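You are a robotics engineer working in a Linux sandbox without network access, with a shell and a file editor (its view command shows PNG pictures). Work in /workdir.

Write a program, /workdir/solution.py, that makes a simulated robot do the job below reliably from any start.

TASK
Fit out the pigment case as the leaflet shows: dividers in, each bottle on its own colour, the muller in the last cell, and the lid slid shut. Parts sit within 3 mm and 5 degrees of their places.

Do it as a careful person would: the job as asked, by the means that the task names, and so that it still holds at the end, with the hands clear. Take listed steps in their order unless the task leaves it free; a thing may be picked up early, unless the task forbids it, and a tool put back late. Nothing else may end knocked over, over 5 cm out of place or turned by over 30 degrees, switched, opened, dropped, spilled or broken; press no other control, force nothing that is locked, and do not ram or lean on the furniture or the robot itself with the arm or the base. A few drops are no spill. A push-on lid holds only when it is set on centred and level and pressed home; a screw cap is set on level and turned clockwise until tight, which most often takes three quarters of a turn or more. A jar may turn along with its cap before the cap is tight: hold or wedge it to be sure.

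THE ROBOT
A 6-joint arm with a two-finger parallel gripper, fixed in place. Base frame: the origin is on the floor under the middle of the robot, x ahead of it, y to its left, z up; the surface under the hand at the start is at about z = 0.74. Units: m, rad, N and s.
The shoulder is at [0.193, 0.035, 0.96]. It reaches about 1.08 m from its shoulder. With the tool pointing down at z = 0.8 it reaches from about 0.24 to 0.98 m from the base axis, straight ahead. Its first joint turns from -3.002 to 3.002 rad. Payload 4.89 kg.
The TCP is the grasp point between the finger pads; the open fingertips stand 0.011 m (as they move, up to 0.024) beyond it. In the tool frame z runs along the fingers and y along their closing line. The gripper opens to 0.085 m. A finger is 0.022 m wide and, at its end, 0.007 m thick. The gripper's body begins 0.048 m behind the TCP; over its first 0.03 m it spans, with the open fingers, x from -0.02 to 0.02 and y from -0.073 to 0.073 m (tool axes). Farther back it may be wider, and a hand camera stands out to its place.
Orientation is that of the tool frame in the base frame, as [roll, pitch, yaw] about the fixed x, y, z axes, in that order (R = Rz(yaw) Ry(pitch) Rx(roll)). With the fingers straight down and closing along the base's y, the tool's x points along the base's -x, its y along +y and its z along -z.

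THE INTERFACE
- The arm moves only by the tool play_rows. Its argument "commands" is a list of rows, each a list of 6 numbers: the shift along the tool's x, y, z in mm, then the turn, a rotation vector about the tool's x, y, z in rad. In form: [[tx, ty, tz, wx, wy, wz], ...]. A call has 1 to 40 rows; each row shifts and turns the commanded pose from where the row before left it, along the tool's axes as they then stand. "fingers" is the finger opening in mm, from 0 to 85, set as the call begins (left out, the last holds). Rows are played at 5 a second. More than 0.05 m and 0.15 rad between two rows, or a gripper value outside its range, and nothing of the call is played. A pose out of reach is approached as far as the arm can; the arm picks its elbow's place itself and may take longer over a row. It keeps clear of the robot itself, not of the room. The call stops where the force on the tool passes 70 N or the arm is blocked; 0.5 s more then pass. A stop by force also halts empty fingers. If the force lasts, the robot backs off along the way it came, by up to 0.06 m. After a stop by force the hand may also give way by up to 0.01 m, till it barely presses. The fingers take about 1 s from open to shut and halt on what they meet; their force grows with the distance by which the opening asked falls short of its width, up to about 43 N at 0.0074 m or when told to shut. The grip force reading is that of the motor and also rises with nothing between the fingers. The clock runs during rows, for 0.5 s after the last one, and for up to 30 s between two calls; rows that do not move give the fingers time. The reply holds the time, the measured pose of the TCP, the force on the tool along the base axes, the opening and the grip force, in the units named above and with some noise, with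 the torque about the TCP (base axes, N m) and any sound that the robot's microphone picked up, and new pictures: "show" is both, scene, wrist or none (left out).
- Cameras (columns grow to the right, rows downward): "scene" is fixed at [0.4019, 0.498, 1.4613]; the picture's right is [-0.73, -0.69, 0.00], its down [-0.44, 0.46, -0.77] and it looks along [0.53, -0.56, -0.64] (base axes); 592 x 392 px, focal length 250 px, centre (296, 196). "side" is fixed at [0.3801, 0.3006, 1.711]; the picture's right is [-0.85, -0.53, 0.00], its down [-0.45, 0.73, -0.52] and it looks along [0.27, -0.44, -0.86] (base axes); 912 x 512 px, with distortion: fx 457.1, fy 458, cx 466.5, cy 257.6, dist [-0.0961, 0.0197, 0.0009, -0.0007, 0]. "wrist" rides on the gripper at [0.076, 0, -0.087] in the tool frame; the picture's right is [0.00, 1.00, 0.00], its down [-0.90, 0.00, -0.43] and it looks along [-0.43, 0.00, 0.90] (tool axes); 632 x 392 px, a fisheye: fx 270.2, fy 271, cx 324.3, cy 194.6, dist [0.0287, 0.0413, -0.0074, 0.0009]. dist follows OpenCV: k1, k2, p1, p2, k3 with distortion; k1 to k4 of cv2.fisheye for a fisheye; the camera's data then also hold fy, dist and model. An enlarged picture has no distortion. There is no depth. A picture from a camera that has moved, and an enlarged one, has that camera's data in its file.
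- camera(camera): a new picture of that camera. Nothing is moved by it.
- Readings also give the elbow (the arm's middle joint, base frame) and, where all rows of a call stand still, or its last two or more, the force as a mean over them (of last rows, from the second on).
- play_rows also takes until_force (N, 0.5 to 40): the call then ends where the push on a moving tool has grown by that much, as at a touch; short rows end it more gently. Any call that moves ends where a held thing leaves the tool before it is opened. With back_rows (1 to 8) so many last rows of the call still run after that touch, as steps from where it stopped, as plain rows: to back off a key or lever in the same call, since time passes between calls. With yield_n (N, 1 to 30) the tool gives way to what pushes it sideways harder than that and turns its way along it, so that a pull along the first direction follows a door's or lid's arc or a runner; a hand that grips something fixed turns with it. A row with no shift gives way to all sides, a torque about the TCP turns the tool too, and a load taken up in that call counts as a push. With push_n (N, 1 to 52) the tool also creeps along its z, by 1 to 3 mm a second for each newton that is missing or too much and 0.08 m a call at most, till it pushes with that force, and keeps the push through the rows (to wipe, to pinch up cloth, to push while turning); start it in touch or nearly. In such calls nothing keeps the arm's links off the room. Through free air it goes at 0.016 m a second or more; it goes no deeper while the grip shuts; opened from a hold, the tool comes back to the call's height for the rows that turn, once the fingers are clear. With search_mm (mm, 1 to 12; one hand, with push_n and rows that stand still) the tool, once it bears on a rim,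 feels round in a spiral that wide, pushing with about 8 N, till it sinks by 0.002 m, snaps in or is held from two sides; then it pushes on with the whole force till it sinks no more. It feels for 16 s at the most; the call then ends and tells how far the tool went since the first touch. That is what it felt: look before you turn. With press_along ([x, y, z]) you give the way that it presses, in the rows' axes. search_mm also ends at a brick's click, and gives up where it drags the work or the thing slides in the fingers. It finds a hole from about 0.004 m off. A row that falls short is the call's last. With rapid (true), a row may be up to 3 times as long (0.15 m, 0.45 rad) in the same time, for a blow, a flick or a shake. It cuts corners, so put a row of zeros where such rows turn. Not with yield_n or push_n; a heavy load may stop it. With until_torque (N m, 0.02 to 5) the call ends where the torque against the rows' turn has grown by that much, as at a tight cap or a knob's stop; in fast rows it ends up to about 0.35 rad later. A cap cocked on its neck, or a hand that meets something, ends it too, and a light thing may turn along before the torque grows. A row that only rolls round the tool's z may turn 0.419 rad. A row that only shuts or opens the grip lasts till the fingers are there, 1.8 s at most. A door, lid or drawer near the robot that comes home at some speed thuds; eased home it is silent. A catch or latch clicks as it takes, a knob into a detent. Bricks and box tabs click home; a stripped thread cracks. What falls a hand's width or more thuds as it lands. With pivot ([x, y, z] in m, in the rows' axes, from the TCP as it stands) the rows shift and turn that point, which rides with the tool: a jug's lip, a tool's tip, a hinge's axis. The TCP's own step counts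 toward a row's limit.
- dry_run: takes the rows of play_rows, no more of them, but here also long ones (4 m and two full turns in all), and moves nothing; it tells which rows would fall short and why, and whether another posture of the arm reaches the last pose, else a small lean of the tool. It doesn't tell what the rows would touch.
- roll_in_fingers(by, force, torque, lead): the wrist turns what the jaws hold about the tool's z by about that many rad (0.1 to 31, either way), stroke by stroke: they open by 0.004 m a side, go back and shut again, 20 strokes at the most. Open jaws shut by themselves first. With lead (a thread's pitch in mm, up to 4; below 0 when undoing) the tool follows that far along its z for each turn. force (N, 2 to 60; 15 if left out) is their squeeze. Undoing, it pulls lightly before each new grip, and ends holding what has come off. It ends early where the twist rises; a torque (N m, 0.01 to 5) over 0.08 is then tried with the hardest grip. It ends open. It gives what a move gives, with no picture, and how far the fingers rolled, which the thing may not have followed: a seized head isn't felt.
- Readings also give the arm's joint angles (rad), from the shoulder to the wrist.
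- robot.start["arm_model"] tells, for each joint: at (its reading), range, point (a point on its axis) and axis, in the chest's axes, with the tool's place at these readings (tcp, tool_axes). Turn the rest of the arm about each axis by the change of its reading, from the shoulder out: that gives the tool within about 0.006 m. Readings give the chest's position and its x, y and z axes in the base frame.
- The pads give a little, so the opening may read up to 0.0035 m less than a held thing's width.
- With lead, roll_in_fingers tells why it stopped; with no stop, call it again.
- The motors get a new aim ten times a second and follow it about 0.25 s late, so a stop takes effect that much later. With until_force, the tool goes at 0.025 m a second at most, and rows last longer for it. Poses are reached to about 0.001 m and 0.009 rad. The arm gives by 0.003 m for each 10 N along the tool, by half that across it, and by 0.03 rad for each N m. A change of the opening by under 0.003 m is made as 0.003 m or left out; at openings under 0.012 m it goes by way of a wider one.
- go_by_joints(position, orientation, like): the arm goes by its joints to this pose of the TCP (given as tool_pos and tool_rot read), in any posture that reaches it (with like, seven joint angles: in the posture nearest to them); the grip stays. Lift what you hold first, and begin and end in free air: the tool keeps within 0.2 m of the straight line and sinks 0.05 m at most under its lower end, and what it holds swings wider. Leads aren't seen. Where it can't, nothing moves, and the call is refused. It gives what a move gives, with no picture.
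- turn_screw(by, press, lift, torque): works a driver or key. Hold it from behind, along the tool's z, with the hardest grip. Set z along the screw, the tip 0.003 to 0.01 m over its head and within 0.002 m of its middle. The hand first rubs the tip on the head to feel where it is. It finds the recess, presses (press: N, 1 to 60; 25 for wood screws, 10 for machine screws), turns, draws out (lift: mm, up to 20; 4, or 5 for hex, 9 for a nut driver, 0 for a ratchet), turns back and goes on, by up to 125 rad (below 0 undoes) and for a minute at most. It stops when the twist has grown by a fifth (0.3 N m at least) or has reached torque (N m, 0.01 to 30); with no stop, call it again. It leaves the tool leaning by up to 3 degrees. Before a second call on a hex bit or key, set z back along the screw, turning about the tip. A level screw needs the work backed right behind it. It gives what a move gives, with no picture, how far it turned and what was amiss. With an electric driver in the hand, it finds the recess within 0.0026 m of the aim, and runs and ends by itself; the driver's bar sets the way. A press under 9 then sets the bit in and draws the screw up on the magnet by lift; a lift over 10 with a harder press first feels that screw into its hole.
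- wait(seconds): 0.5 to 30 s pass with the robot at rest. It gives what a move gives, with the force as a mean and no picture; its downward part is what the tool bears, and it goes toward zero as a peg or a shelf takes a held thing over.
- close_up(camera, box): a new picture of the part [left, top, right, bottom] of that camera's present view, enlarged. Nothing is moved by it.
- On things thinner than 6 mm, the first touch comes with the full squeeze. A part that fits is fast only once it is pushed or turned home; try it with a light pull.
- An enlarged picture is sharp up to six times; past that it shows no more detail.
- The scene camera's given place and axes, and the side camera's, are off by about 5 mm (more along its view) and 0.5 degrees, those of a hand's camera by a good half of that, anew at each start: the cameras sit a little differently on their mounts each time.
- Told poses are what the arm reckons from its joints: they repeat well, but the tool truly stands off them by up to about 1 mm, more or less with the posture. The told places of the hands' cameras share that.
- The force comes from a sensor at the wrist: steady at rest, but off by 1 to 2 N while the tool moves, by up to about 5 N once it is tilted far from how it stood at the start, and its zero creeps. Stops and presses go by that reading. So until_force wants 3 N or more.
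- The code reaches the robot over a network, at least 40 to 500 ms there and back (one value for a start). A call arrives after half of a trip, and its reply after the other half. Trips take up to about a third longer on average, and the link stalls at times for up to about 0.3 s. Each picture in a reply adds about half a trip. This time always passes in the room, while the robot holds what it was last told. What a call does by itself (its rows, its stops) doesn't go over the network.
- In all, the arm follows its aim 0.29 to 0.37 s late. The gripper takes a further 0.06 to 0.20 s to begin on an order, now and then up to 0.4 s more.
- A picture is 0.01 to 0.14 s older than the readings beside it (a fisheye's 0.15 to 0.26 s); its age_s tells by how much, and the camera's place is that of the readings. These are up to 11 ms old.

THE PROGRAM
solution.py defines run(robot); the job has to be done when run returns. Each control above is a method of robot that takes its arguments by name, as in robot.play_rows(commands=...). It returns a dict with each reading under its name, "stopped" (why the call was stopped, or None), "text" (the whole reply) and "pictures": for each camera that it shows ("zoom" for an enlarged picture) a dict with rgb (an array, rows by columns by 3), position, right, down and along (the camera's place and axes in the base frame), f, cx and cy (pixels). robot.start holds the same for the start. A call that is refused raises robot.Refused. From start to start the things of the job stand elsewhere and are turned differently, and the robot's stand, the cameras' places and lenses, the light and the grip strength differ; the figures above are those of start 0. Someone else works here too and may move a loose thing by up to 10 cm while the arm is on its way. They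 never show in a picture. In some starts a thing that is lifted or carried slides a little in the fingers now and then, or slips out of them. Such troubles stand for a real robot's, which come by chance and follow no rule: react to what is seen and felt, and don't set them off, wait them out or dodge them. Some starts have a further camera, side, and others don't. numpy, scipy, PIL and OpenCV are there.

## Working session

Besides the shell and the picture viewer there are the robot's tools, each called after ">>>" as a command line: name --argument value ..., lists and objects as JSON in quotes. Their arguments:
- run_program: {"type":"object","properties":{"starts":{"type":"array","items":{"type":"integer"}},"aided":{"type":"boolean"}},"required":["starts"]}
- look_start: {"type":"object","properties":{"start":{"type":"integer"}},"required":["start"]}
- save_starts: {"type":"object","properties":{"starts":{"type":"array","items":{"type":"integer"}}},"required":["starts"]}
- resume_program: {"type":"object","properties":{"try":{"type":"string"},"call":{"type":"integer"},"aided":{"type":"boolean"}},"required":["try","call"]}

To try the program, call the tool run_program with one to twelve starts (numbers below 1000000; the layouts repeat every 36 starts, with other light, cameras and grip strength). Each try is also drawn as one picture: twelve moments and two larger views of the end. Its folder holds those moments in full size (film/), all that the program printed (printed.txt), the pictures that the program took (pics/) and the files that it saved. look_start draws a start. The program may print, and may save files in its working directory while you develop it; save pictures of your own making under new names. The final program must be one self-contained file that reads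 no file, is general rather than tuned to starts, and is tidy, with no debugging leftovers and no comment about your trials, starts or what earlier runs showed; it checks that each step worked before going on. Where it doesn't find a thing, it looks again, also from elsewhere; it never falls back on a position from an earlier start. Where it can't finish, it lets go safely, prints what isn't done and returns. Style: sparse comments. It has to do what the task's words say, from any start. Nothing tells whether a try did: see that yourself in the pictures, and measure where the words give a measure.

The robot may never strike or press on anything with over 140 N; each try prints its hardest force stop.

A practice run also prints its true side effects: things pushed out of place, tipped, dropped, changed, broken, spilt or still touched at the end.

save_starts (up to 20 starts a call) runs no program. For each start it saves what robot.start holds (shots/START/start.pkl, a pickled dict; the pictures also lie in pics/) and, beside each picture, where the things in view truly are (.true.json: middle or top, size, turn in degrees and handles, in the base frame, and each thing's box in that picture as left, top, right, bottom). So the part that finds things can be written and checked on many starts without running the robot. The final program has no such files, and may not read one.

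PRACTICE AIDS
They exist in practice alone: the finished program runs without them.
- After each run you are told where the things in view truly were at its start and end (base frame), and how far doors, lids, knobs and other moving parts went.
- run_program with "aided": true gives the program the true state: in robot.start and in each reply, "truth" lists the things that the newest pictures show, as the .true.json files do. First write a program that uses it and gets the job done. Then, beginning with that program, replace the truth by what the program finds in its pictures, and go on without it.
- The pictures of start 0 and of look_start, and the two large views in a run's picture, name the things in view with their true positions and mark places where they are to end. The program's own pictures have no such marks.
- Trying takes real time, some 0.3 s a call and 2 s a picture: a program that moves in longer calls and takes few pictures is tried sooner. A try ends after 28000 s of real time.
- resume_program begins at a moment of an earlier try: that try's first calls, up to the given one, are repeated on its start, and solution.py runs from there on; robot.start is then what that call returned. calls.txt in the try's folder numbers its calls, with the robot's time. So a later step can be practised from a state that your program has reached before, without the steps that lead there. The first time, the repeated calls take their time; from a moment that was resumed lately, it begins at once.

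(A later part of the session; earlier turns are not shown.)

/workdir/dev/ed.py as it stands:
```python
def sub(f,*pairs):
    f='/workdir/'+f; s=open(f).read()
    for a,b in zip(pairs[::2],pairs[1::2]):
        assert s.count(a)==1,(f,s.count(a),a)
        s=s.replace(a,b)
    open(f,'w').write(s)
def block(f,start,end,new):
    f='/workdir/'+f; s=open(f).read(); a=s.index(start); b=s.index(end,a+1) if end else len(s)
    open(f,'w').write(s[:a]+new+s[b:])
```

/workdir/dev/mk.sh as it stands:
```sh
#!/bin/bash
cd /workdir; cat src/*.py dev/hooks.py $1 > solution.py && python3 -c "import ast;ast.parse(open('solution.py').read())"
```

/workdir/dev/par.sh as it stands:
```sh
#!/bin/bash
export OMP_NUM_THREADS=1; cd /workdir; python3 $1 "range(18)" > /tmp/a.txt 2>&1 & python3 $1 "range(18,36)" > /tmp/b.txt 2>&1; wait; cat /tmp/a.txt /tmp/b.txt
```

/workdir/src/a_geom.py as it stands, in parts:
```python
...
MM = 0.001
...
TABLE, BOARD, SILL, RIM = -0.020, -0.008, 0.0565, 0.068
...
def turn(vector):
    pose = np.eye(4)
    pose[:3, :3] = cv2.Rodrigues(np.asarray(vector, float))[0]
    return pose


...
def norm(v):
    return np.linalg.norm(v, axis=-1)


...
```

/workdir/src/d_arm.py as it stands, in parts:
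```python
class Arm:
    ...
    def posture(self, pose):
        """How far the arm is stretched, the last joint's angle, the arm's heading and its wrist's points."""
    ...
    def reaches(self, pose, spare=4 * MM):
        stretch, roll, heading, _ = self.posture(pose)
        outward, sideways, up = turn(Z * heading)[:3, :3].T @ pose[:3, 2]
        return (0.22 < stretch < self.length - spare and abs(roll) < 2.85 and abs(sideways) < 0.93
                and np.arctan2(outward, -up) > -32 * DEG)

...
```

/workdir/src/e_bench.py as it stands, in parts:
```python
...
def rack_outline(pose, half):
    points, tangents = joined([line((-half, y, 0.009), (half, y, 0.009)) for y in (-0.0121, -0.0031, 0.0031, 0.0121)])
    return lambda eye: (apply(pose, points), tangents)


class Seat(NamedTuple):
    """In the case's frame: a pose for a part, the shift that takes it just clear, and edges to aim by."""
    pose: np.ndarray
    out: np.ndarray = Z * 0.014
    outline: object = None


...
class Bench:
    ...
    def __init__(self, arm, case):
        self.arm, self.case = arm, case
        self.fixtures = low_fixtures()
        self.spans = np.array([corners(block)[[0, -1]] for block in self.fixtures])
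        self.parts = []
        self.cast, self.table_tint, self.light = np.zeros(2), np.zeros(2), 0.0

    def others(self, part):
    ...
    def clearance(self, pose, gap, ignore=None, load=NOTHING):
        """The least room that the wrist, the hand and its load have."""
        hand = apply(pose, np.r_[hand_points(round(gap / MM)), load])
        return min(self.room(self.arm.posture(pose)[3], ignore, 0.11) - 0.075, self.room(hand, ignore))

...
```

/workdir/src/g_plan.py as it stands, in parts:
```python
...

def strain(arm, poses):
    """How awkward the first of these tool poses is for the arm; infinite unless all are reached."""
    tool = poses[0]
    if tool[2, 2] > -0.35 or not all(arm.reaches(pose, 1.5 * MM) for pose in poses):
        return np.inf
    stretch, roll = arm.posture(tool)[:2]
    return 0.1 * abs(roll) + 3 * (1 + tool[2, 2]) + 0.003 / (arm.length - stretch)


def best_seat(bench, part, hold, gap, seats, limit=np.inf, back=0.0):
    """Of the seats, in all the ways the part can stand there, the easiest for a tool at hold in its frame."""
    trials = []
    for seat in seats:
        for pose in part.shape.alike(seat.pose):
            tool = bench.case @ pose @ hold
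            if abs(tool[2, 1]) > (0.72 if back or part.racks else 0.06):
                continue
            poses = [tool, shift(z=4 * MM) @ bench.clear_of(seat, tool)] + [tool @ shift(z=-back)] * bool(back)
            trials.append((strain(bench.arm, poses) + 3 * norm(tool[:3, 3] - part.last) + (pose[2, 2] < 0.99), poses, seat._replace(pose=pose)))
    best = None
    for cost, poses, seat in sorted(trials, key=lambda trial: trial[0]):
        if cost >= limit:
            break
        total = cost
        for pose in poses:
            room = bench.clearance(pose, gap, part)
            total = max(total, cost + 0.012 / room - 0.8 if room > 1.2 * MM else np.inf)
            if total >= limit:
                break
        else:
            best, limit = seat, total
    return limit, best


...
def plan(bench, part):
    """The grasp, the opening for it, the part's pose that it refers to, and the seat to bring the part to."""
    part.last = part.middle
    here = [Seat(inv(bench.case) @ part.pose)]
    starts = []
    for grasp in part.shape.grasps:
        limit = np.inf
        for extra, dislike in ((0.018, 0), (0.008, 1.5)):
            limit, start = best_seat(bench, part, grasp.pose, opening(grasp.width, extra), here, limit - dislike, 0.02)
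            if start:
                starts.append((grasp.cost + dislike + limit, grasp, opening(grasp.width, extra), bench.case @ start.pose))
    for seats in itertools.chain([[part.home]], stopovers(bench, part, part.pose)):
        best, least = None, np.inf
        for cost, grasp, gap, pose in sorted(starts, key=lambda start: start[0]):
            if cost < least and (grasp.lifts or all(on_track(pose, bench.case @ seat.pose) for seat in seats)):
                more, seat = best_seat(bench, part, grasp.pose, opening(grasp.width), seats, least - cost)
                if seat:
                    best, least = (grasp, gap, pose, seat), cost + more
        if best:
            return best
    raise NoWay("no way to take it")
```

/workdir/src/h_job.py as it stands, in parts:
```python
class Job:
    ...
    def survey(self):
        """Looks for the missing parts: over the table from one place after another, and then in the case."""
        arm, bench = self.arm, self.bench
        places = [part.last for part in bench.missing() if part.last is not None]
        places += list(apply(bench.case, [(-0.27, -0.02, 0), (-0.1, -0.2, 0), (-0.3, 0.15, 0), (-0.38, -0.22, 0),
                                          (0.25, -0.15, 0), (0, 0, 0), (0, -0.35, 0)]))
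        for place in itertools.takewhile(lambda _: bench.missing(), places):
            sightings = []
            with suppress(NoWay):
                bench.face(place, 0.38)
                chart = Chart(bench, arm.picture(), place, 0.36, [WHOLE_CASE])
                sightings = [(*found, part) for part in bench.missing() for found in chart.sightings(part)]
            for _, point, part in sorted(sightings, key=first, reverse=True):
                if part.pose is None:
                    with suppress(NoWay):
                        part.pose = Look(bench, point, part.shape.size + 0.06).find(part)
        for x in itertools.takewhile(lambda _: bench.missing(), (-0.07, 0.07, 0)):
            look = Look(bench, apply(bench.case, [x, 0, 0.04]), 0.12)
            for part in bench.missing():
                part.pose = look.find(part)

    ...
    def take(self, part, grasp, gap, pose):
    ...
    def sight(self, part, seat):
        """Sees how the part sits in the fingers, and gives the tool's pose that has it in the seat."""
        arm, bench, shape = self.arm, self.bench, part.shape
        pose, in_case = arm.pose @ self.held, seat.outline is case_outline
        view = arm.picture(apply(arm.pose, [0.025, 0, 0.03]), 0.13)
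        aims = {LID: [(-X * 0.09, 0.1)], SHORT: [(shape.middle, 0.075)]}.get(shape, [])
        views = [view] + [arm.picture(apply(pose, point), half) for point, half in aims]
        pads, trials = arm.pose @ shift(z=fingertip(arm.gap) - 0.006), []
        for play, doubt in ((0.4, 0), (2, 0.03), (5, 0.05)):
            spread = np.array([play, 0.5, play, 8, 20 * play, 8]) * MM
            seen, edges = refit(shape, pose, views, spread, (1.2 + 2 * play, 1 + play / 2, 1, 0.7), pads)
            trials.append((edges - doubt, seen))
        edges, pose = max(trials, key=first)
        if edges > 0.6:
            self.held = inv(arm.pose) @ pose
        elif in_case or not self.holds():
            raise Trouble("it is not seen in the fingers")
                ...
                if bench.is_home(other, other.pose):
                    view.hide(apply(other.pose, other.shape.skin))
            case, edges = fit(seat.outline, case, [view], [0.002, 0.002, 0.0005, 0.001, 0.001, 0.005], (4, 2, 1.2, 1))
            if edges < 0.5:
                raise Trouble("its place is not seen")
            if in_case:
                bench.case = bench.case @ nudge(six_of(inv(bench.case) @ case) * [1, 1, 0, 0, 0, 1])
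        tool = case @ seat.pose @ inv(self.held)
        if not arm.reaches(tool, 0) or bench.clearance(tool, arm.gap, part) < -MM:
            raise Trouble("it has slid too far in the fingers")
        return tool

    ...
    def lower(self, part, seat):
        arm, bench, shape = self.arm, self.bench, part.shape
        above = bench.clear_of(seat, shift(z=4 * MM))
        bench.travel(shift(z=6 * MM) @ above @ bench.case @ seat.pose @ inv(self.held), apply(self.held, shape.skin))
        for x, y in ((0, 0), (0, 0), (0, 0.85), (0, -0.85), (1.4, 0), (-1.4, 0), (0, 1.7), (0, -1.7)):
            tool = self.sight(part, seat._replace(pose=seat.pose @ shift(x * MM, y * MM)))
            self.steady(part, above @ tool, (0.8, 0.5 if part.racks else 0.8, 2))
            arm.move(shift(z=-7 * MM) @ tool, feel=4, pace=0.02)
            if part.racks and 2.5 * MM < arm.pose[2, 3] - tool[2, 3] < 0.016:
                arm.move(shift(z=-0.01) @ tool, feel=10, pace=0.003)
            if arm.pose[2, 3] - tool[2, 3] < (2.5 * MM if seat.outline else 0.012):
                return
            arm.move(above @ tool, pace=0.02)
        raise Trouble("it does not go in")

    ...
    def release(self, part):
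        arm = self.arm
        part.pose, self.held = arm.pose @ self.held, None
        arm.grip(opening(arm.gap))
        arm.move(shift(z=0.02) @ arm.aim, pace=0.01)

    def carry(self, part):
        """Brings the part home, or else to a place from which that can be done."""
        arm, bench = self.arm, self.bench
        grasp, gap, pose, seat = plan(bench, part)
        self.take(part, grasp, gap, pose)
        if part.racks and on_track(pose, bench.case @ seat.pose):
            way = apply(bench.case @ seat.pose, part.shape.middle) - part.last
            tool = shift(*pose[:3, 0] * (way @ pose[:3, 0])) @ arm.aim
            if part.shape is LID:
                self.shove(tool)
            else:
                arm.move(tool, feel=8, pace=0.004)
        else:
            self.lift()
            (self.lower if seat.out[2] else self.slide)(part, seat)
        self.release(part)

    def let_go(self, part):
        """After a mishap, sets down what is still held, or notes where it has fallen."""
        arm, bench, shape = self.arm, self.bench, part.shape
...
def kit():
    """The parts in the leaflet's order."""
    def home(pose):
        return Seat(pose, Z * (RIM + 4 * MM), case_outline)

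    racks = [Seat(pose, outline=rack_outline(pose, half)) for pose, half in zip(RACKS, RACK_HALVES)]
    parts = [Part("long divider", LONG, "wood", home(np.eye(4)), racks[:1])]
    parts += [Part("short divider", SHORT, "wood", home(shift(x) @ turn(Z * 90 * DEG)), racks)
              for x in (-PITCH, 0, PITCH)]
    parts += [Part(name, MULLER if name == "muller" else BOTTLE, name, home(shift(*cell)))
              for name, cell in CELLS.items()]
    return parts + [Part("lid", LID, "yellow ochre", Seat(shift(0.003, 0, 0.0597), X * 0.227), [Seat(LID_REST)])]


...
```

```bash
cd /workdir && python3 - <<'E'
exec(open('/workdir/dev/ed.py').read())
sub('src/d_arm.py','''        stretch, roll, heading, _ = self.posture(pose)
        outward, sideways, up = turn(Z * heading)[:3, :3].T @ pose[:3, 2]
        return (0.22 < stretch''','''        stretch, roll, heading, points = self.posture(pose)
        outward, sideways, up = turn(Z * heading)[:3, :3].T @ pose[:3, 2]
        off_stand = 0.24 + 0.65 * max(0, self.base[2] - points[2, 2])
        return (off_stand < stretch''')
sub('src/e_bench.py','''        self.parts = []
''','''        self.parts = []
        self.balked = []
''')
block('src/g_plan.py','def strain','def best_seat','''def strain(bench, poses):
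    """How awkward the first of these tool poses is, the more so if it has failed; infinite unless all are reached."""
    arm, tool = bench.arm, poses[0]
    if tool[2, 2] > -0.35 or not all(arm.reaches(pose, 1.5 * MM) for pose in poses):
        return np.inf
    stretch, roll = arm.posture(tool)[:2]
    failures = sum((norm((tool - other).T) < [0.35, 0.35, 0.2, 0.015]).all() for other in bench.balked)
    return 0.1 * abs(roll) + 3 * (1 + tool[2, 2]) + 0.003 / (arm.length - stretch) + 0.5 * failures ** 3


''')
sub('src/g_plan.py','''            trials.append((strain(bench.arm, poses) + 3 * norm(tool[:3, 3] - part.last) + (pose[2, 2] < 0.99), poses, seat._replace(pose=pose)))
''','''            cost = strain(bench, poses) + 3 * norm(tool[:3, 3] - part.last) + (pose[2, 2] < 0.99)
            trials.append((cost, poses, seat._replace(pose=pose)))
''','key=lambda trial: trial[0]','key=first','key=lambda start: start[0]','key=first')
sub('src/h_job.py','''        self.take(part, grasp, gap, pose)
''','''        bench.balked.append(pose @ grasp.pose)
        self.take(part, grasp, gap, pose)
        bench.balked[-1] = bench.case @ seat.pose @ grasp.pose
''','''(part, seat)
        self.release(part)

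    def let_go''','''(part, seat)
        self.release(part)
        bench.balked.pop()

    def let_go''',
'(5, 0.05))','(5, 0.1))',
'if not arm.reaches(tool, 0) or bench.clearance(tool, arm.gap, part) < -MM:','if arm.posture(tool)[0] > arm.length or bench.clearance(tool, arm.gap, part) < -2.5 * MM:',
'< (2.5 * MM if seat.outline else 0.012):','< seat.slack:',
'return Seat(pose, Z * (RIM + 4 * MM), case_outline)','return Seat(pose, Z * (RIM + 4 * MM), 2.5 * MM, case_outline)',
'Seat(pose, outline=rack_outline(pose, half))','Seat(pose, slack=5.5 * MM, outline=rack_outline(pose, half))')
sub('src/e_bench.py','''    """In the case's frame: a pose for a part, the shift that takes it just clear, and edges to aim by."""''','''    """A part's pose in the case's frame, the shift that clears it, how high it may stop, and edges to aim by."""''','''    outline: object = None''','''    slack: float = 0.012
    outline: object = None''')
E
timeout 570 dev/par.sh dev/t8.py | cut -c1-260
```

```text
0: vine [113: 2/2 w44 c20.7/18.0][113: 53/45 w44 c13.5/8.7][15: 1/16 w22 c30.0/3.6] chalk+ 14s
1: short+ ultra[113: 2/2 w44 c20.7/18.0][113: 53/45 w44 c13.5/8.7][15: 4/16 w22 c30.0/3.6] 14s
2: short+ short+ short[0: 38/38 w5 c19.1/26.2][0: 36/36 w5 c18.6/7.3][0: 0/0 w5 c13.2/8.5] 12s
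3: short+ short+ ultra+ yello[113: 2/2 w44 c16.2/18.0][113: 58/40 w44 c13.2/9.1][15: 15/0 w22 c30.0/6.2] 14s
4: mulle+ 12s
5: short+ ultra+ malac[113: 2/2 w44 c20.7/18.0][113: 48/50 w44 c12.7/8.4][15: 15/0 w22 c30.0/6.2] cinna+ chalk+ 14s
6: chalk+ 12s
7: ultra[113: 2/2 w44 c20.7/18.0][113: 48/50 w44 c13.5/8.4][15: 8/16 w22 c30.0/3.6] 13s
8: 11s
9: malac+ 13s
10: short+ ultra+ yello+ 13s
11: 12s
12: short+ yello[113: 27/2 w44 c3.7/18.0][113: 38/60 w44 c7.0/8.2][15: 15/0 w22 c30.0/6.2] cinna[113: 2/2 w44 c20.7/18.0][113: 48/50 w44 c13.5/8.4][15: 8/16 w22 c30.0/3.6] 15s
13: short+ short+ 12s
14: short+ short+ short[0: 38/38 w5 c19.1/26.2][0: 36/36 w5 c18.6/7.3][0: 0/0 w5 c13.2/8.5] yello+ cinna+ 14s
15: short+ ultra+ 15s
16: 13s
17: short+ yello[113: 2/2 w44 c19.0/18.0][113: 41/60 w44 c6.0/8.2][15: 15/0 w22 c30.0/6.2] 15s
18: ultra+ malac+ vine [92: 3/3 w44 c18.6/16.0][92: 42/35 w44 c12.7/9.4][15: 1/16 w22 c30.0/3.6] 16s
19: ultra[113: 2/2 w44 c20.7/18.0][113: 53/45 w44 c13.5/8.7][15: 8/16 w22 c30.0/3.6] cinna+ 14s
20: short+ short+ 13s
21: short+ 12s
22: short+ short+ 13s
23: viole+ 13s
24: short+ viole[113: 14/2 w44 c11.8/18.0][113: 33/65 w44 c9.4/8.2][15: 15/0 w22 c30.0/6.2] 13s
25: short+ ultra+ viole[113: 17/17 w44 c14.8/15.4][113: 48/50 w44 c12.5/8.0][15: 15/0 w22 c30.0/6.2] 13s
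26: short+ ultra+ 13s
27: chalk[113: 2/2 w44 c20.7/18.0][113: 48/50 w44 c13.5/8.4][15: 15/0 w22 c30.0/6.2] 13s
28: short+ 12s
29: short+ short+ cinna+ 14s
30: ultra+ vine [113: 7/7 w44 c19.8/17.1][113: 38/60 w44 c6.6/8.2][15: 4/16 w22 c30.0/3.6] 14s
31: short+ 13s
32: short+ 13s
33: cinna+ 15s
34: 13s
35: short+ vine + 15s
```

```bash
cd /workdir && dev/mk.sh dev/full.py; du -sh runs; df -h /workdir | tail -1; cp -r src bak/src2
```

```text
2.3G	runs
/dev/vda        252G  3.9G   78G   5% /
```

>>> run_program --starts '[100,101,102,103,104,105,106,107,108,109,110,111]' --aided true

```text
start 100: the program ran to its end; ended at 733 s after 338 calls; force stops 0; side effects: none; picture: runs/023_start100/film.png
truly, at the start (base frame, m): long divider middle [0.547, 0.448, 0.772], turned -45.0 degrees; short divider middle [0.95, 0.363, 0.772], turned -45.0 degrees; short divider middle [0.915, 0.328, 0.772], turned -45.0 degrees; short divider middle [0.88, 0.293, 0.772], turned -45.0 degrees; ultramarine bottle middle [0.293, 0.651, 0.778], turned -149.0 degrees; malachite bottle middle [0.362, 0.775, 0.778], turned 55.0 degrees; yellow ochre bottle middle [0.449, 0.82, 0.778], turned 25.0 degrees; cinnabar bottle middle [0.421, 0.684, 0.778], turned -27.0 degrees; vine black bottle middle [0.404, 0.569, 0.778], turned -40.0 degrees; chalk white bottle middle [0.332, 0.699, 0.778], turned -45.0 degrees; violet earth bottle middle [0.535, 0.808, 0.778], turned -130.0 degrees; stone muller middle [0.487, 0.416, 0.772], turned -39.0 degrees; sliding lid middle [0.77, 0.261, 0.773], turned -45.0 degrees
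truly, at the end (base frame, m): long divider middle [0.65, 0.551, 0.777], turned -45.0 degrees; short divider middle [0.687, 0.514, 0.777], turned -135.0 degrees; short divider middle [0.65, 0.551, 0.777], turned -135.0 degrees; short divider middle [0.612, 0.589, 0.777], turned 45.0 degrees; ultramarine bottle middle [0.613, 0.626, 0.786], turned -119.0 degrees; malachite bottle middle [0.65, 0.589, 0.786], turned 40.0 degrees; yellow ochre bottle middle [0.687, 0.551, 0.786], turned 16.0 degrees; cinnabar bottle middle [0.724, 0.513, 0.786], turned -73.0 degrees; vine black bottle middle [0.575, 0.589, 0.786], turned -89.0 degrees; chalk white bottle middle [0.612, 0.551, 0.786], turned -53.0 degrees; violet earth bottle middle [0.649, 0.514, 0.786], turned -138.0 degrees; stone muller middle [0.687, 0.477, 0.786], turned -19.0 degrees; sliding lid middle [0.653, 0.549, 0.829], turned -45.0 degrees; pigment case middle [0.65, 0.551, 0.79], turned -45.0 degrees; pigment case leaflet middle [0.826, 0.685, 0.873], turned -45.0 degrees; pigment case work board middle [0.643, 0.501, 0.752], turned -45.0 degrees
muller: it is not where it was
The case is fitted out and shut.

start 101: the program ran to its end; ended at 440 s after 230 calls; force stops 0; side effects: none; picture: runs/023_start101/film.png
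truly, at the start (base frame, m): long divider middle [0.754, -0.07, 0.772], turned -90.0 degrees; short divider middle [0.979, -0.415, 0.772], turned -90.0 degrees; short divider middle [0.929, -0.415, 0.772], turned -90.0 degrees; short divider middle [0.879, -0.415, 0.772], turned -90.0 degrees; ultramarine bottle middle [0.849, 0.205, 0.778], turned 60.0 degrees; malachite bottle middle [0.959, 0.11, 0.778], turned -90.0 degrees; yellow ochre bottle middle [0.869, 0.321, 0.771], turned 65.0 degrees; cinnabar bottle middle [0.655, -0.149, 0.761], turned -99.0 degrees; vine black bottle middle [0.952, 0.288, 0.778], turned 38.0 degrees; chalk white bottle middle [0.78, 0.287, 0.778], turned 151.0 degrees; violet earth bottle middle [0.95, 0.199, 0.778], turned 4.0 degrees; stone muller middle [0.688, 0.197, 0.772], turned 74.0 degrees; sliding lid middle [0.779, -0.36, 0.773], turned -90.0 degrees
truly, at the end (base frame, m): long divider middle [0.899, -0.07, 0.777], turned -90.0 degrees; short divider middle [0.979, -0.415, 0.772], turned -90.0 degrees; short divider middle [0.785, -0.067, 0.754], turned 90.0 degrees; short divider middle [0.9, -0.017, 0.777], turned 180.0 degrees; ultramarine bottle middle [0.849, 0.205, 0.778], turned 60.0 degrees; malachite bottle middle [0.959, 0.11, 0.778], turned -90.0 degrees; yellow ochre bottle middle [0.869, 0.321, 0.771], turned 65.0 degrees; cinnabar bottle middle [0.655, -0.149, 0.761], turned -100.0 degrees; vine black bottle middle [0.952, 0.288, 0.778], turned 38.0 degrees; chalk white bottle middle [0.78, 0.287, 0.778], turned 151.0 degrees; violet earth bottle middle [0.95, 0.199, 0.778], turned 4.0 degrees; stone muller middle [0.688, 0.197, 0.772], turned 74.0 degrees; sliding lid middle [0.779, -0.36, 0.773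], turned -90.0 degrees; pigment case middle [0.899, -0.07, 0.79], turned -90.0 degrees; pigment case work board middle [0.859, -0.1, 0.752], turned -90.0 degrees; pigment case leaflet middle [1.119, -0.1, 0.873], turned -90.0 degrees
short divider: stopped in row 12: the held thing left the tool; the commanded pose is now the measured one
short divider: no way to take it
short divider: no way to take it
short divider: no way to take it
short divider: no way to take it
short divider: no way to take it
short divider: no way to take it
short divider: no way to take it
short divider: no way to take it
short divider: no way to take it
short divider: no way to take it
short divider: no way to take it
short divider: no way to take it
Stopped: the short divider cannot be fitted.
Not done: short divider, short divider, ultramarine, malachite, yellow ochre, cinnabar, vine black, chalk white, violet earth, muller, lid

start 102: the program ran to its end; ended at 916 s after 400 calls; force stops 0; side effects: none; picture: runs/023_start102/film.png
truly, at the start (base frame, m): long divider middle [0.654, -0.12, 0.772], turned -90.0 degrees; short divider middle [0.879, -0.465, 0.772], turned -90.0 degrees; short divider middle [0.829, -0.465, 0.772], turned -90.0 degrees; short divider middle [0.779, -0.465, 0.772], turned -90.0 degrees; ultramarine bottle middle [0.547, 0.021, 0.76], turned 132.0 degrees; malachite bottle middle [0.884, 0.115, 0.778], turned -122.0 degrees; yellow ochre bottle middle [0.9, 0.272, 0.771], turned -78.0 degrees; cinnabar bottle middle [0.685, 0.06, 0.778], turned 34.0 degrees; vine black bottle middle [0.963, 0.204, 0.76], turned -82.0 degrees; chalk white bottle middle [0.589, 0.153, 0.772], turned -137.0 degrees; violet earth bottle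 middle [0.667, 0.218, 0.778], turned 79.0 degrees; stone muller middle [0.794, 0.114, 0.778], turned -128.0 degrees; sliding lid middle [0.679, -0.41, 0.773], turned -90.0 degrees
truly, at the end (base frame, m): long divider middle [0.8, -0.119, 0.777], turned -90.0 degrees; short divider middle [0.799, -0.172, 0.777], turned -180.0 degrees; short divider middle [0.799, -0.12, 0.777], turned -180.0 degrees; short divider middle [0.8, -0.066, 0.777], turned 0.0 degrees; ultramarine bottle middle [0.826, -0.039, 0.786], turned -155.0 degrees; malachite bottle middle [0.826, -0.093, 0.786], turned -39.0 degrees; yellow ochre bottle middle [0.825, -0.146, 0.786], turned -110.0 degrees; cinnabar bottle middle [0.826, -0.199, 0.786], turned 2.0 degrees; vine black bottle middle [0.773, -0.04, 0.786], turned 111.0 degrees; chalk white bottle middle [0.773, -0.092, 0.786], turned 39.0 degrees; violet earth bottle middle [0.772, -0.146, 0.786], turned 67.0 degrees; stone muller middle [0.773, -0.199, 0.786], turned -78.0 degrees; sliding lid middle [0.799, -0.123, 0.829], turned -90.0 degrees; pigment case middle [0.799, -0.119, 0.79], turned -90.0 degrees; pigment case leaflet middle [1.019, -0.15, 0.873], turned -90.0 degrees; pigment case work board middle [0.759, -0.15, 0.752], turned -90.0 degrees
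malachite: the grip missed
chalk white: stopped in row 4: the held thing left the tool; the commanded pose is now the measured one
The case is fitted out and shut.

start 103: the program ran to its end; ended at 843 s after 381 calls; force stops 0; side effects: none; picture: runs/023_start103/film.png
truly, at the start (base frame, m): long divider middle [0.654, -0.17, 0.772], turned -90.0 degrees; short divider middle [0.879, -0.515, 0.772], turned -90.0 degrees; short divider middle [0.829, -0.515, 0.772], turned -90.0 degrees; short divider middle [0.779, -0.515, 0.772], turned -90.0 degrees; ultramarine bottle middle [0.622, 0.021, 0.778], turned 31.0 degrees; malachite bottle middle [0.859, 0.01, 0.778], turned -90.0 degrees; yellow ochre bottle middle [0.748, 0.147, 0.778], turned -96.0 degrees; cinnabar bottle middle [0.77, 0.019, 0.778], turned -130.0 degrees; vine black bottle middle [0.858, 0.223, 0.771], turned 122.0 degrees; chalk white bottle middle [0.638, 0.169, 0.778], turned -157.0 degrees; violet earth bottle middle [0.901, 0.075, 0.778], turned 170.0 degrees; stone muller middle [0.769, 0.085, 0.778], turned -90.0 degrees; sliding lid middle [0.679, -0.46, 0.773], turned -90.0 degrees
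truly, at the end (base frame, m): long divider middle [0.8, -0.17, 0.777], turned -90.0 degrees; short divider middle [0.8, -0.224, 0.777], turned 0.0 degrees; short divider middle [0.799, -0.17, 0.777], turned -180.0 degrees; short divider middle [0.8, -0.118, 0.777], turned -180.0 degrees; ultramarine bottle middle [0.826, -0.091, 0.786], turned 91.0 degrees; malachite bottle middle [0.826, -0.144, 0.786], turned -92.0 degrees; yellow ochre bottle middle [0.825, -0.196, 0.786], turned 90.0 degrees; cinnabar bottle middle [0.826, -0.249, 0.786], turned -128.0 degrees; vine black bottle middle [0.773, -0.091, 0.786], turned 147.0 degrees; chalk white bottle middle [0.773, -0.144, 0.786], turned -162.0 degrees; violet earth bottle middle [0.773, -0.197, 0.786], turned 174.0 degrees; stone muller middle [0.773, -0.249, 0.786], turned 147.0 degrees; sliding lid middle [0.799, -0.174, 0.829], turned -90.0 degrees; pigment case middle [0.799, -0.17, 0.79], turned -90.0 degrees; pigment case leaflet middle [1.019, -0.2, 0.873], turned -90.0 degrees; pigment case work board middle [0.759, -0.2, 0.752], turned -90.0 degrees
short divider: stopped in row 6: the held thing left the tool; the commanded pose is now the measured one
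yellow ochre: stopped in row 6: the held thing left the tool; the commanded pose is now the measured one
cinnabar: it is not where it was
muller: stopped in row 7: the held thing left the tool; the commanded pose is now the measured one
lid: stopped in row 6: the held thing left the tool; the commanded pose is now the measured one
The case is fitted out and shut.

start 104: the program ran to its end; ended at 1350 s after 666 calls; force stops 0; side effects: none; picture: runs/023_start104/film.png
truly, at the start (base frame, m): long divider middle [0.704, -0.12, 0.772], turned -90.0 degrees; short divider middle [0.929, -0.465, 0.772], turned -90.0 degrees; short divider middle [0.879, -0.465, 0.772], turned -90.0 degrees; short divider middle [0.829, -0.465, 0.772], turned -90.0 degrees; ultramarine bottle middle [0.729, 0.135, 0.778], turned -90.0 degrees; malachite bottle middle [0.909, 0.06, 0.778], turned -90.0 degrees; yellow ochre bottle middle [0.669, 0.194, 0.778], turned -174.0 degrees; cinnabar bottle middle [0.679, 0.062, 0.778], turned 118.0 degrees; vine black bottle middle [0.747, 0.231, 0.778], turned -118.0 degrees; chalk white bottle middle [0.981, 0.208, 0.771], turned 178.0 degrees; violet earth bottle middle [0.894, 0.158, 0.778], turned 127.0 degrees; stone muller middle [0.828, 0.078, 0.778], turned -14.0 degrees; sliding lid middle [0.729, -0.41, 0.773], turned -90.0 degrees
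truly, at the end (base frame, m): long divider middle [0.849, -0.12, 0.777], turned 90.0 degrees; short divider middle [0.849, -0.172, 0.777], turned 0.0 degrees; short divider middle [0.849, -0.119, 0.777], turned 180.0 degrees; short divider middle [0.849, -0.066, 0.777], turned 180.0 degrees; ultramarine bottle middle [0.876, -0.04, 0.786], turned -53.0 degrees; malachite bottle middle [0.876, -0.094, 0.786], turned -86.0 degrees; yellow ochre bottle middle [0.876, -0.145, 0.786], turned -173.0 degrees; cinnabar bottle middle [0.875, -0.199, 0.786], turned 81.0 degrees; vine black bottle middle [0.823, -0.041, 0.786], turned -168.0 degrees; chalk white bottle middle [0.821, -0.093, 0.786], turned 24.0 degrees; violet earth bottle middle [0.822, -0.146, 0.786], turned 127.0 degrees; stone muller middle [0.823, -0.198, 0.786], turned -137.0 degrees; sliding lid middle [0.849, -0.123, 0.829], turned -90.0 degrees; pigment case middle [0.849, -0.12, 0.79], turned -90.0 degrees; pigment case leaflet middle [1.069, -0.15, 0.873], turned -90.0 degrees; pigment case work board middle [0.809, -0.15, 0.752], turned -90.0 degrees
long divider: stopped in row 6: the held thing left the tool; the commanded pose is now the measured one
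short divider: stopped in row 18: the held thing left the tool; the commanded pose is now the measured one
short divider: it does not go in
short divider: stopped in row 8: the held thing left the tool; the commanded pose is now the measured one
short divider: the grip missed
muller: it does not go in
The case is fitted out and shut.

start 105: the program ran to its end; ended at 1010 s after 395 calls; force stops 0; side effects: none; picture: runs/023_start105/film.png
truly, at the start (base frame, m): long divider middle [0.654, -0.12, 0.772], turned -90.0 degrees; short divider middle [0.879, -0.465, 0.772], turned -90.0 degrees; short divider middle [0.829, -0.465, 0.772], turned -90.0 degrees; short divider middle [0.779, -0.465, 0.772], turned -90.0 degrees; ultramarine bottle middle [0.679, 0.032, 0.778], turned 65.0 degrees; malachite bottle middle [0.79, 0.049, 0.778], turned -113.0 degrees; yellow ochre bottle middle [0.657, 0.103, 0.778], turned -87.0 degrees; cinnabar bottle middle [0.547, 0.256, 0.76], turned -132.0 degrees; vine black bottle middle [0.86, 0.27, 0.772], turned -76.0 degrees; chalk white bottle middle [0.693, 0.203, 0.778], turned 141.0 degrees; violet earth bottle middle [0.885, 0.177, 0.778], turned 168.0 degrees; stone muller middle [0.59, -0.02, 0.772], turned -178.0 degrees; sliding lid middle [0.679, -0.41, 0.773], turned -90.0 degrees
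truly, at the end (base frame, m): long divider middle [0.799, -0.119, 0.777], turned -90.0 degrees; short divider middle [0.799, -0.172, 0.777], turned 180.0 degrees; short divider middle [0.799, -0.119, 0.777], turned 0.0 degrees; short divider middle [0.799, -0.067, 0.777], turned 0.0 degrees; ultramarine bottle middle [0.826, -0.04, 0.786], turned 119.0 degrees; malachite bottle middle [0.826, -0.093, 0.786], turned -53.0 degrees; yellow ochre bottle middle [0.826, -0.146, 0.786], turned -85.0 degrees; cinnabar bottle middle [0.826, -0.199, 0.786], turned 14.0 degrees; vine black bottle middle [0.772, -0.04, 0.786], turned -34.0 degrees; chalk white bottle middle [0.773, -0.093, 0.786], turned 130.0 degrees; violet earth bottle middle [0.772, -0.146, 0.786], turned 164.0 degrees; stone muller middle [0.772, -0.2, 0.786], turned 76.0 degrees; sliding lid middle [0.799, -0.123, 0.829], turned -90.0 degrees; pigment case middle [0.799, -0.119, 0.79], turned -90.0 degrees; pigment case leaflet middle [1.019, -0.15, 0.873], turned -90.0 degrees; pigment case work board middle [0.759, -0.15, 0.752], turned -90.0 degrees
muller: it does not go in
The case is fitted out and shut.

start 106: the program ran to its end; ended at 502 s after 281 calls; force stops 0; side effects: none; picture: runs/023_start106/film.png
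truly, at the start (base frame, m): long divider middle [0.654, -0.12, 0.772], turned -90.0 degrees; short divider middle [0.879, -0.465, 0.772], turned -90.0 degrees; short divider middle [0.829, -0.465, 0.772], turned -90.0 degrees; short divider middle [0.779, -0.465, 0.772], turned -90.0 degrees; ultramarine bottle middle [0.588, 0.146, 0.771], turned -13.0 degrees; malachite bottle middle [0.783, 0.049, 0.778], turned 149.0 degrees; yellow ochre bottle middle [0.67, 0.124, 0.778], turned 60.0 degrees; cinnabar bottle middle [0.705, 0.04, 0.778], turned 97.0 degrees; vine black bottle middle [0.854, 0.3, 0.761], turned 175.0 degrees; chalk white bottle middle [0.776, 0.208, 0.778], turned 89.0 degrees; violet earth bottle middle [0.897, 0.129, 0.778], turned -36.0 degrees; stone muller middle [0.614, -0.059, 0.778], turned 91.0 degrees; sliding lid middle [0.679, -0.41, 0.773], turned -90.0 degrees
truly, at the end (base frame, m): long divider middle [0.8, -0.12, 0.777], turned -90.0 degrees; short divider middle [0.879, -0.465, 0.772], turned -90.0 degrees; short divider middle [0.549, -0.167, 0.794], turned -1.0 degrees; short divider middle [0.8, -0.067, 0.777], turned 0.0 degrees; ultramarine bottle middle [0.588, 0.146, 0.771], turned -12.0 degrees; malachite bottle middle [0.783, 0.049, 0.778], turned 149.0 degrees; yellow ochre bottle middle [0.67, 0.124, 0.778], turned 60.0 degrees; cinnabar bottle middle [0.705, 0.04, 0.778], turned 97.0 degrees; vine black bottle middle [0.854, 0.3, 0.761], turned 175.0 degrees; chalk white bottle middle [0.776, 0.208, 0.778], turned 89.0 degrees; violet earth bottle middle [0.897, 0.129, 0.778], turned -36.0 degrees; stone muller middle [0.614, -0.059, 0.778], turned 91.0 degrees; sliding lid middle [0.679, -0.41, 0.773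], turned -90.0 degrees; pigment case work board middle [0.759, -0.15, 0.752], turned -90.0 degrees; pigment case middle [0.799, -0.12, 0.79], turned -90.0 degrees
short divider: stopped in row 17: the held thing left the tool; the commanded pose is now the measured one
short divider: it does not go in
Stopped: a move fell short.
Not done: short divider, short divider, ultramarine, malachite, yellow ochre, cinnabar, vine black, chalk white, violet earth, muller, lid

start 107: the program ran to its end; ended at 808 s after 362 calls; force stops 0; side effects: none; picture: runs/023_start107/film.png
truly, at the start (base frame, m): long divider middle [0.704, -0.12, 0.772], turned -90.0 degrees; short divider middle [0.929, -0.465, 0.772], turned -90.0 degrees; short divider middle [0.879, -0.465, 0.772], turned -90.0 degrees; short divider middle [0.829, -0.465, 0.772], turned -90.0 degrees; ultramarine bottle middle [0.732, 0.083, 0.778], turned 82.0 degrees; malachite bottle middle [0.78, 0.144, 0.778], turned 0.0 degrees; yellow ochre bottle middle [0.854, 0.214, 0.778], turned 28.0 degrees; cinnabar bottle middle [0.81, 0.041, 0.778], turned -57.0 degrees; vine black bottle middle [0.928, 0.299, 0.761], turned 180.0 degrees; chalk white bottle middle [0.678, 0.238, 0.778], turned -88.0 degrees; violet earth bottle middle [0.755, 0.212, 0.778], turned 20.0 degrees; stone muller middle [0.662, 0.166, 0.778], turned 53.0 degrees; sliding lid middle [0.729, -0.41, 0.773], turned -90.0 degrees; pigment case work board middle [0.809, -0.15, 0.752], turned -90.0 degrees; pigment case middle [0.849, -0.12, 0.79], turned -90.0 degrees
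truly, at the end (base frame, m): long divider middle [0.85, -0.119, 0.777], turned -90.0 degrees; short divider middle [0.85, -0.172, 0.777], turned 180.0 degrees; short divider middle [0.849, -0.119, 0.777], turned 180.0 degrees; short divider middle [0.85, -0.066, 0.777], turned 180.0 degrees; ultramarine bottle middle [0.877, -0.04, 0.786], turned 139.0 degrees; malachite bottle middle [0.876, -0.092, 0.786], turned 2.0 degrees; yellow ochre bottle middle [0.876, -0.146, 0.786], turned 29.0 degrees; cinnabar bottle middle [0.876, -0.198, 0.786], turned -71.0 degrees; vine black bottle middle [0.824, -0.039, 0.786], turned -37.0 degrees; chalk white bottle middle [0.823, -0.093, 0.786], turned -91.0 degrees; violet earth bottle middle [0.823, -0.145, 0.786], turned 9.0 degrees; stone muller middle [0.823, -0.198, 0.786], turned 100.0 degrees; sliding lid middle [0.85, -0.123, 0.829], turned -90.0 degrees; pigment case middle [0.85, -0.119, 0.79], turned -90.0 degrees; pigment case leaflet middle [1.069, -0.15, 0.873], turned -90.0 degrees; pigment case work board middle [0.809, -0.15, 0.752], turned -90.0 degrees
The case is fitted out and shut.

start 108: the program ran to its end; ended at 858 s after 385 calls; force stops 0; side effects: none; picture: runs/023_start108/film.png
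truly, at the start (base frame, m): long divider middle [0.604, -0.22, 0.772], turned -90.0 degrees; short divider middle [0.829, -0.565, 0.772], turned -90.0 degrees; short divider middle [0.779, -0.565, 0.772], turned -90.0 degrees; short divider middle [0.729, -0.565, 0.772], turned -90.0 degrees; ultramarine bottle middle [0.537, 0.031, 0.771], turned 8.0 degrees; malachite bottle middle [0.881, 0.034, 0.771], turned -120.0 degrees; yellow ochre bottle middle [0.666, 0.146, 0.778], turned -141.0 degrees; cinnabar bottle middle [0.787, 0.042, 0.778], turned -86.0 degrees; vine black bottle middle [0.921, 0.118, 0.76], turned -101.0 degrees; chalk white bottle middle [0.566, 0.207, 0.76], turned 170.0 degrees; violet earth bottle middle [0.613, 0.046, 0.778], turned 155.0 degrees; stone muller middle [0.637, -0.044, 0.778], turned 69.0 degrees; sliding lid middle [0.629, -0.51, 0.773], turned -90.0 degrees
truly, at the end (base frame, m): long divider middle [0.749, -0.22, 0.777], turned -90.0 degrees; short divider middle [0.749, -0.273, 0.777], turned 180.0 degrees; short divider middle [0.749, -0.22, 0.777], turned 180.0 degrees; short divider middle [0.749, -0.167, 0.777], turned 180.0 degrees; ultramarine bottle middle [0.777, -0.141, 0.786], turned -112.0 degrees; malachite bottle middle [0.776, -0.194, 0.786], turned -107.0 degrees; yellow ochre bottle middle [0.776, -0.246, 0.786], turned -147.0 degrees; cinnabar bottle middle [0.776, -0.299, 0.786], turned -119.0 degrees; vine black bottle middle [0.722, -0.14, 0.786], turned -105.0 degrees; chalk white bottle middle [0.723, -0.193, 0.786], turned 63.0 degrees; violet earth bottle middle [0.723, -0.246, 0.786], turned 166.0 degrees; stone muller middle [0.723, -0.299, 0.786], turned 125.0 degrees; sliding lid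 middle [0.75, -0.223, 0.829], turned -90.0 degrees; pigment case middle [0.749, -0.22, 0.79], turned -90.0 degrees; pigment case leaflet middle [0.969, -0.25, 0.873], turned -90.0 degrees; pigment case work board middle [0.709, -0.25, 0.752], turned -90.0 degrees
chalk white: the grip missed
The case is fitted out and shut.

start 109: the program ran to its end; ended at 864 s after 382 calls; force stops 0; side effects: none; picture: runs/023_start109/film.png
truly, at the start (base frame, m): long divider middle [0.654, -0.17, 0.772], turned -90.0 degrees; short divider middle [0.879, -0.515, 0.772], turned -90.0 degrees; short divider middle [0.829, -0.515, 0.772], turned -90.0 degrees; short divider middle [0.779, -0.515, 0.772], turned -90.0 degrees; ultramarine bottle middle [0.554, 0.11, 0.76], turned 88.0 degrees; malachite bottle middle [0.859, 0.01, 0.778], turned -90.0 degrees; yellow ochre bottle middle [0.898, 0.148, 0.778], turned -166.0 degrees; cinnabar bottle middle [0.587, -0.216, 0.771], turned 114.0 degrees; vine black bottle middle [0.699, 0.042, 0.778], turned -88.0 degrees; chalk white bottle middle [0.632, 0.025, 0.778], turned 46.0 degrees; violet earth bottle middle [0.698, 0.191, 0.778], turned 147.0 degrees; stone muller middle [0.79, 0.017, 0.778], turned 90.0 degrees; sliding lid middle [0.679, -0.46, 0.773], turned -90.0 degrees
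truly, at the end (base frame, m): long divider middle [0.799, -0.17, 0.777], turned -90.0 degrees; short divider middle [0.799, -0.222, 0.777], turned 0.0 degrees; short divider middle [0.799, -0.17, 0.777], turned 180.0 degrees; short divider middle [0.799, -0.117, 0.777], turned 0.0 degrees; ultramarine bottle middle [0.825, -0.09, 0.786], turned -140.0 degrees; malachite bottle middle [0.826, -0.143, 0.786], turned -84.0 degrees; yellow ochre bottle middle [0.826, -0.196, 0.786], turned -166.0 degrees; cinnabar bottle middle [0.826, -0.25, 0.786], turned -125.0 degrees; vine black bottle middle [0.773, -0.09, 0.786], turned -120.0 degrees; chalk white bottle middle [0.773, -0.142, 0.786], turned 52.0 degrees; violet earth bottle middle [0.773, -0.196, 0.786], turned 148.0 degrees; stone muller middle [0.773, -0.248, 0.786], turned 144.0 degrees; sliding lid middle [0.799, -0.173, 0.829], turned -90.0 degrees; pigment case middle [0.799, -0.17, 0.79], turned -90.0 degrees; pigment case leaflet middle [1.019, -0.2, 0.873], turned -90.0 degrees; pigment case work board middle [0.759, -0.2, 0.752], turned -90.0 degrees
The case is fitted out and shut.

start 110: the program ran to its end; ended at 968 s after 430 calls; force stops 0; side effects: none; picture: runs/023_start110/film.png
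truly, at the start (base frame, m): long divider middle [0.704, -0.27, 0.772], turned -90.0 degrees; short divider middle [0.929, -0.615, 0.772], turned -90.0 degrees; short divider middle [0.879, -0.615, 0.772], turned -90.0 degrees; short divider middle [0.829, -0.615, 0.772], turned -90.0 degrees; ultramarine bottle middle [0.636, -0.313, 0.771], turned 102.0 degrees; malachite bottle middle [0.733, -0.094, 0.778], turned -77.0 degrees; yellow ochre bottle middle [0.608, -0.14, 0.761], turned 87.0 degrees; cinnabar bottle middle [0.642, 0.117, 0.771], turned 73.0 degrees; vine black bottle middle [0.924, 0.093, 0.778], turned 152.0 degrees; chalk white bottle middle [0.766, 0.092, 0.778], turned 110.0 degrees; violet earth bottle middle [0.954, -0.024, 0.778], turned 104.0 degrees; stone muller middle [0.845, 0.051, 0.778], turned 111.0 degrees; sliding lid middle [0.729, -0.56, 0.773], turned -90.0 degrees
truly, at the end (base frame, m): long divider middle [0.849, -0.269, 0.777], turned -90.0 degrees; short divider middle [0.849, -0.321, 0.777], turned 180.0 degrees; short divider middle [0.849, -0.269, 0.777], turned 180.0 degrees; short divider middle [0.849, -0.216, 0.777], turned 180.0 degrees; ultramarine bottle middle [0.876, -0.189, 0.786], turned -17.0 degrees; malachite bottle middle [0.875, -0.243, 0.786], turned -62.0 degrees; yellow ochre bottle middle [0.875, -0.295, 0.786], turned -63.0 degrees; cinnabar bottle middle [0.875, -0.349, 0.786], turned -93.0 degrees; vine black bottle middle [0.822, -0.189, 0.786], turned 171.0 degrees; chalk white bottle middle [0.823, -0.242, 0.786], turned -64.0 degrees; violet earth bottle middle [0.823, -0.295, 0.786], turned 111.0 degrees; stone muller middle [0.823, -0.348, 0.786], turned 163.0 degrees; sliding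 lid middle [0.849, -0.273, 0.829], turned -90.0 degrees; pigment case middle [0.849, -0.269, 0.79], turned -90.0 degrees; pigment case leaflet middle [1.069, -0.3, 0.873], turned -90.0 degrees; pigment case work board middle [0.809, -0.3, 0.752], turned -90.0 degrees
short divider: stopped in row 6: the held thing left the tool; the commanded pose is now the measured one
chalk white: stopped in row 8: the held thing left the tool; the commanded pose is now the measured one
The case is fitted out and shut.

start 111: the program ran to its end; ended at 948 s after 417 calls; force stops 0; side effects: none; picture: runs/023_start111/film.png
truly, at the start (base frame, m): long divider middle [0.704, -0.17, 0.772], turned -90.0 degrees; short divider middle [0.929, -0.515, 0.772], turned -90.0 degrees; short divider middle [0.879, -0.515, 0.772], turned -90.0 degrees; short divider middle [0.829, -0.515, 0.772], turned -90.0 degrees; ultramarine bottle middle [0.608, 0.159, 0.761], turned -100.0 degrees; malachite bottle middle [0.834, 0.11, 0.778], turned -10.0 degrees; yellow ochre bottle middle [0.796, 0.256, 0.76], turned -171.0 degrees; cinnabar bottle middle [0.677, 0.015, 0.778], turned 14.0 degrees; vine black bottle middle [0.869, 0.194, 0.778], turned 69.0 degrees; chalk white bottle middle [0.736, 0.092, 0.778], turned -167.0 degrees; violet earth bottle middle [0.954, 0.055, 0.778], turned 2.0 degrees; stone muller middle [0.758, 0.006, 0.778], turned -11.0 degrees; sliding lid middle [0.729, -0.46, 0.773], turned -90.0 degrees
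truly, at the end (base frame, m): long divider middle [0.849, -0.17, 0.777], turned -90.0 degrees; short divider middle [0.849, -0.223, 0.777], turned 0.0 degrees; short divider middle [0.849, -0.17, 0.777], turned -180.0 degrees; short divider middle [0.849, -0.117, 0.777], turned 180.0 degrees; ultramarine bottle middle [0.876, -0.09, 0.786], turned 37.0 degrees; malachite bottle middle [0.875, -0.143, 0.786], turned -10.0 degrees; yellow ochre bottle middle [0.876, -0.196, 0.786], turned 50.0 degrees; cinnabar bottle middle [0.876, -0.249, 0.786], turned -28.0 degrees; vine black bottle middle [0.823, -0.09, 0.786], turned 26.0 degrees; chalk white bottle middle [0.823, -0.143, 0.786], turned -170.0 degrees; violet earth bottle middle [0.823, -0.196, 0.786], turned 1.0 degrees; stone muller middle [0.823, -0.248, 0.786], turned 44.0 degrees; sliding lid middle [0.85, -0.173, 0.829], turned -90.0 degrees; pigment case middle [0.849, -0.169, 0.79], turned -90.0 degrees; pigment case leaflet middle [1.069, -0.2, 0.873], turned -90.0 degrees; pigment case work board middle [0.809, -0.2, 0.752], turned -90.0 degrees
cinnabar: stopped in row 9: the held thing left the tool; the commanded pose is now the measured one
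cinnabar: stopped in row 6: the held thing left the tool; the commanded pose is now the measured one
The case is fitted out and shut.
```

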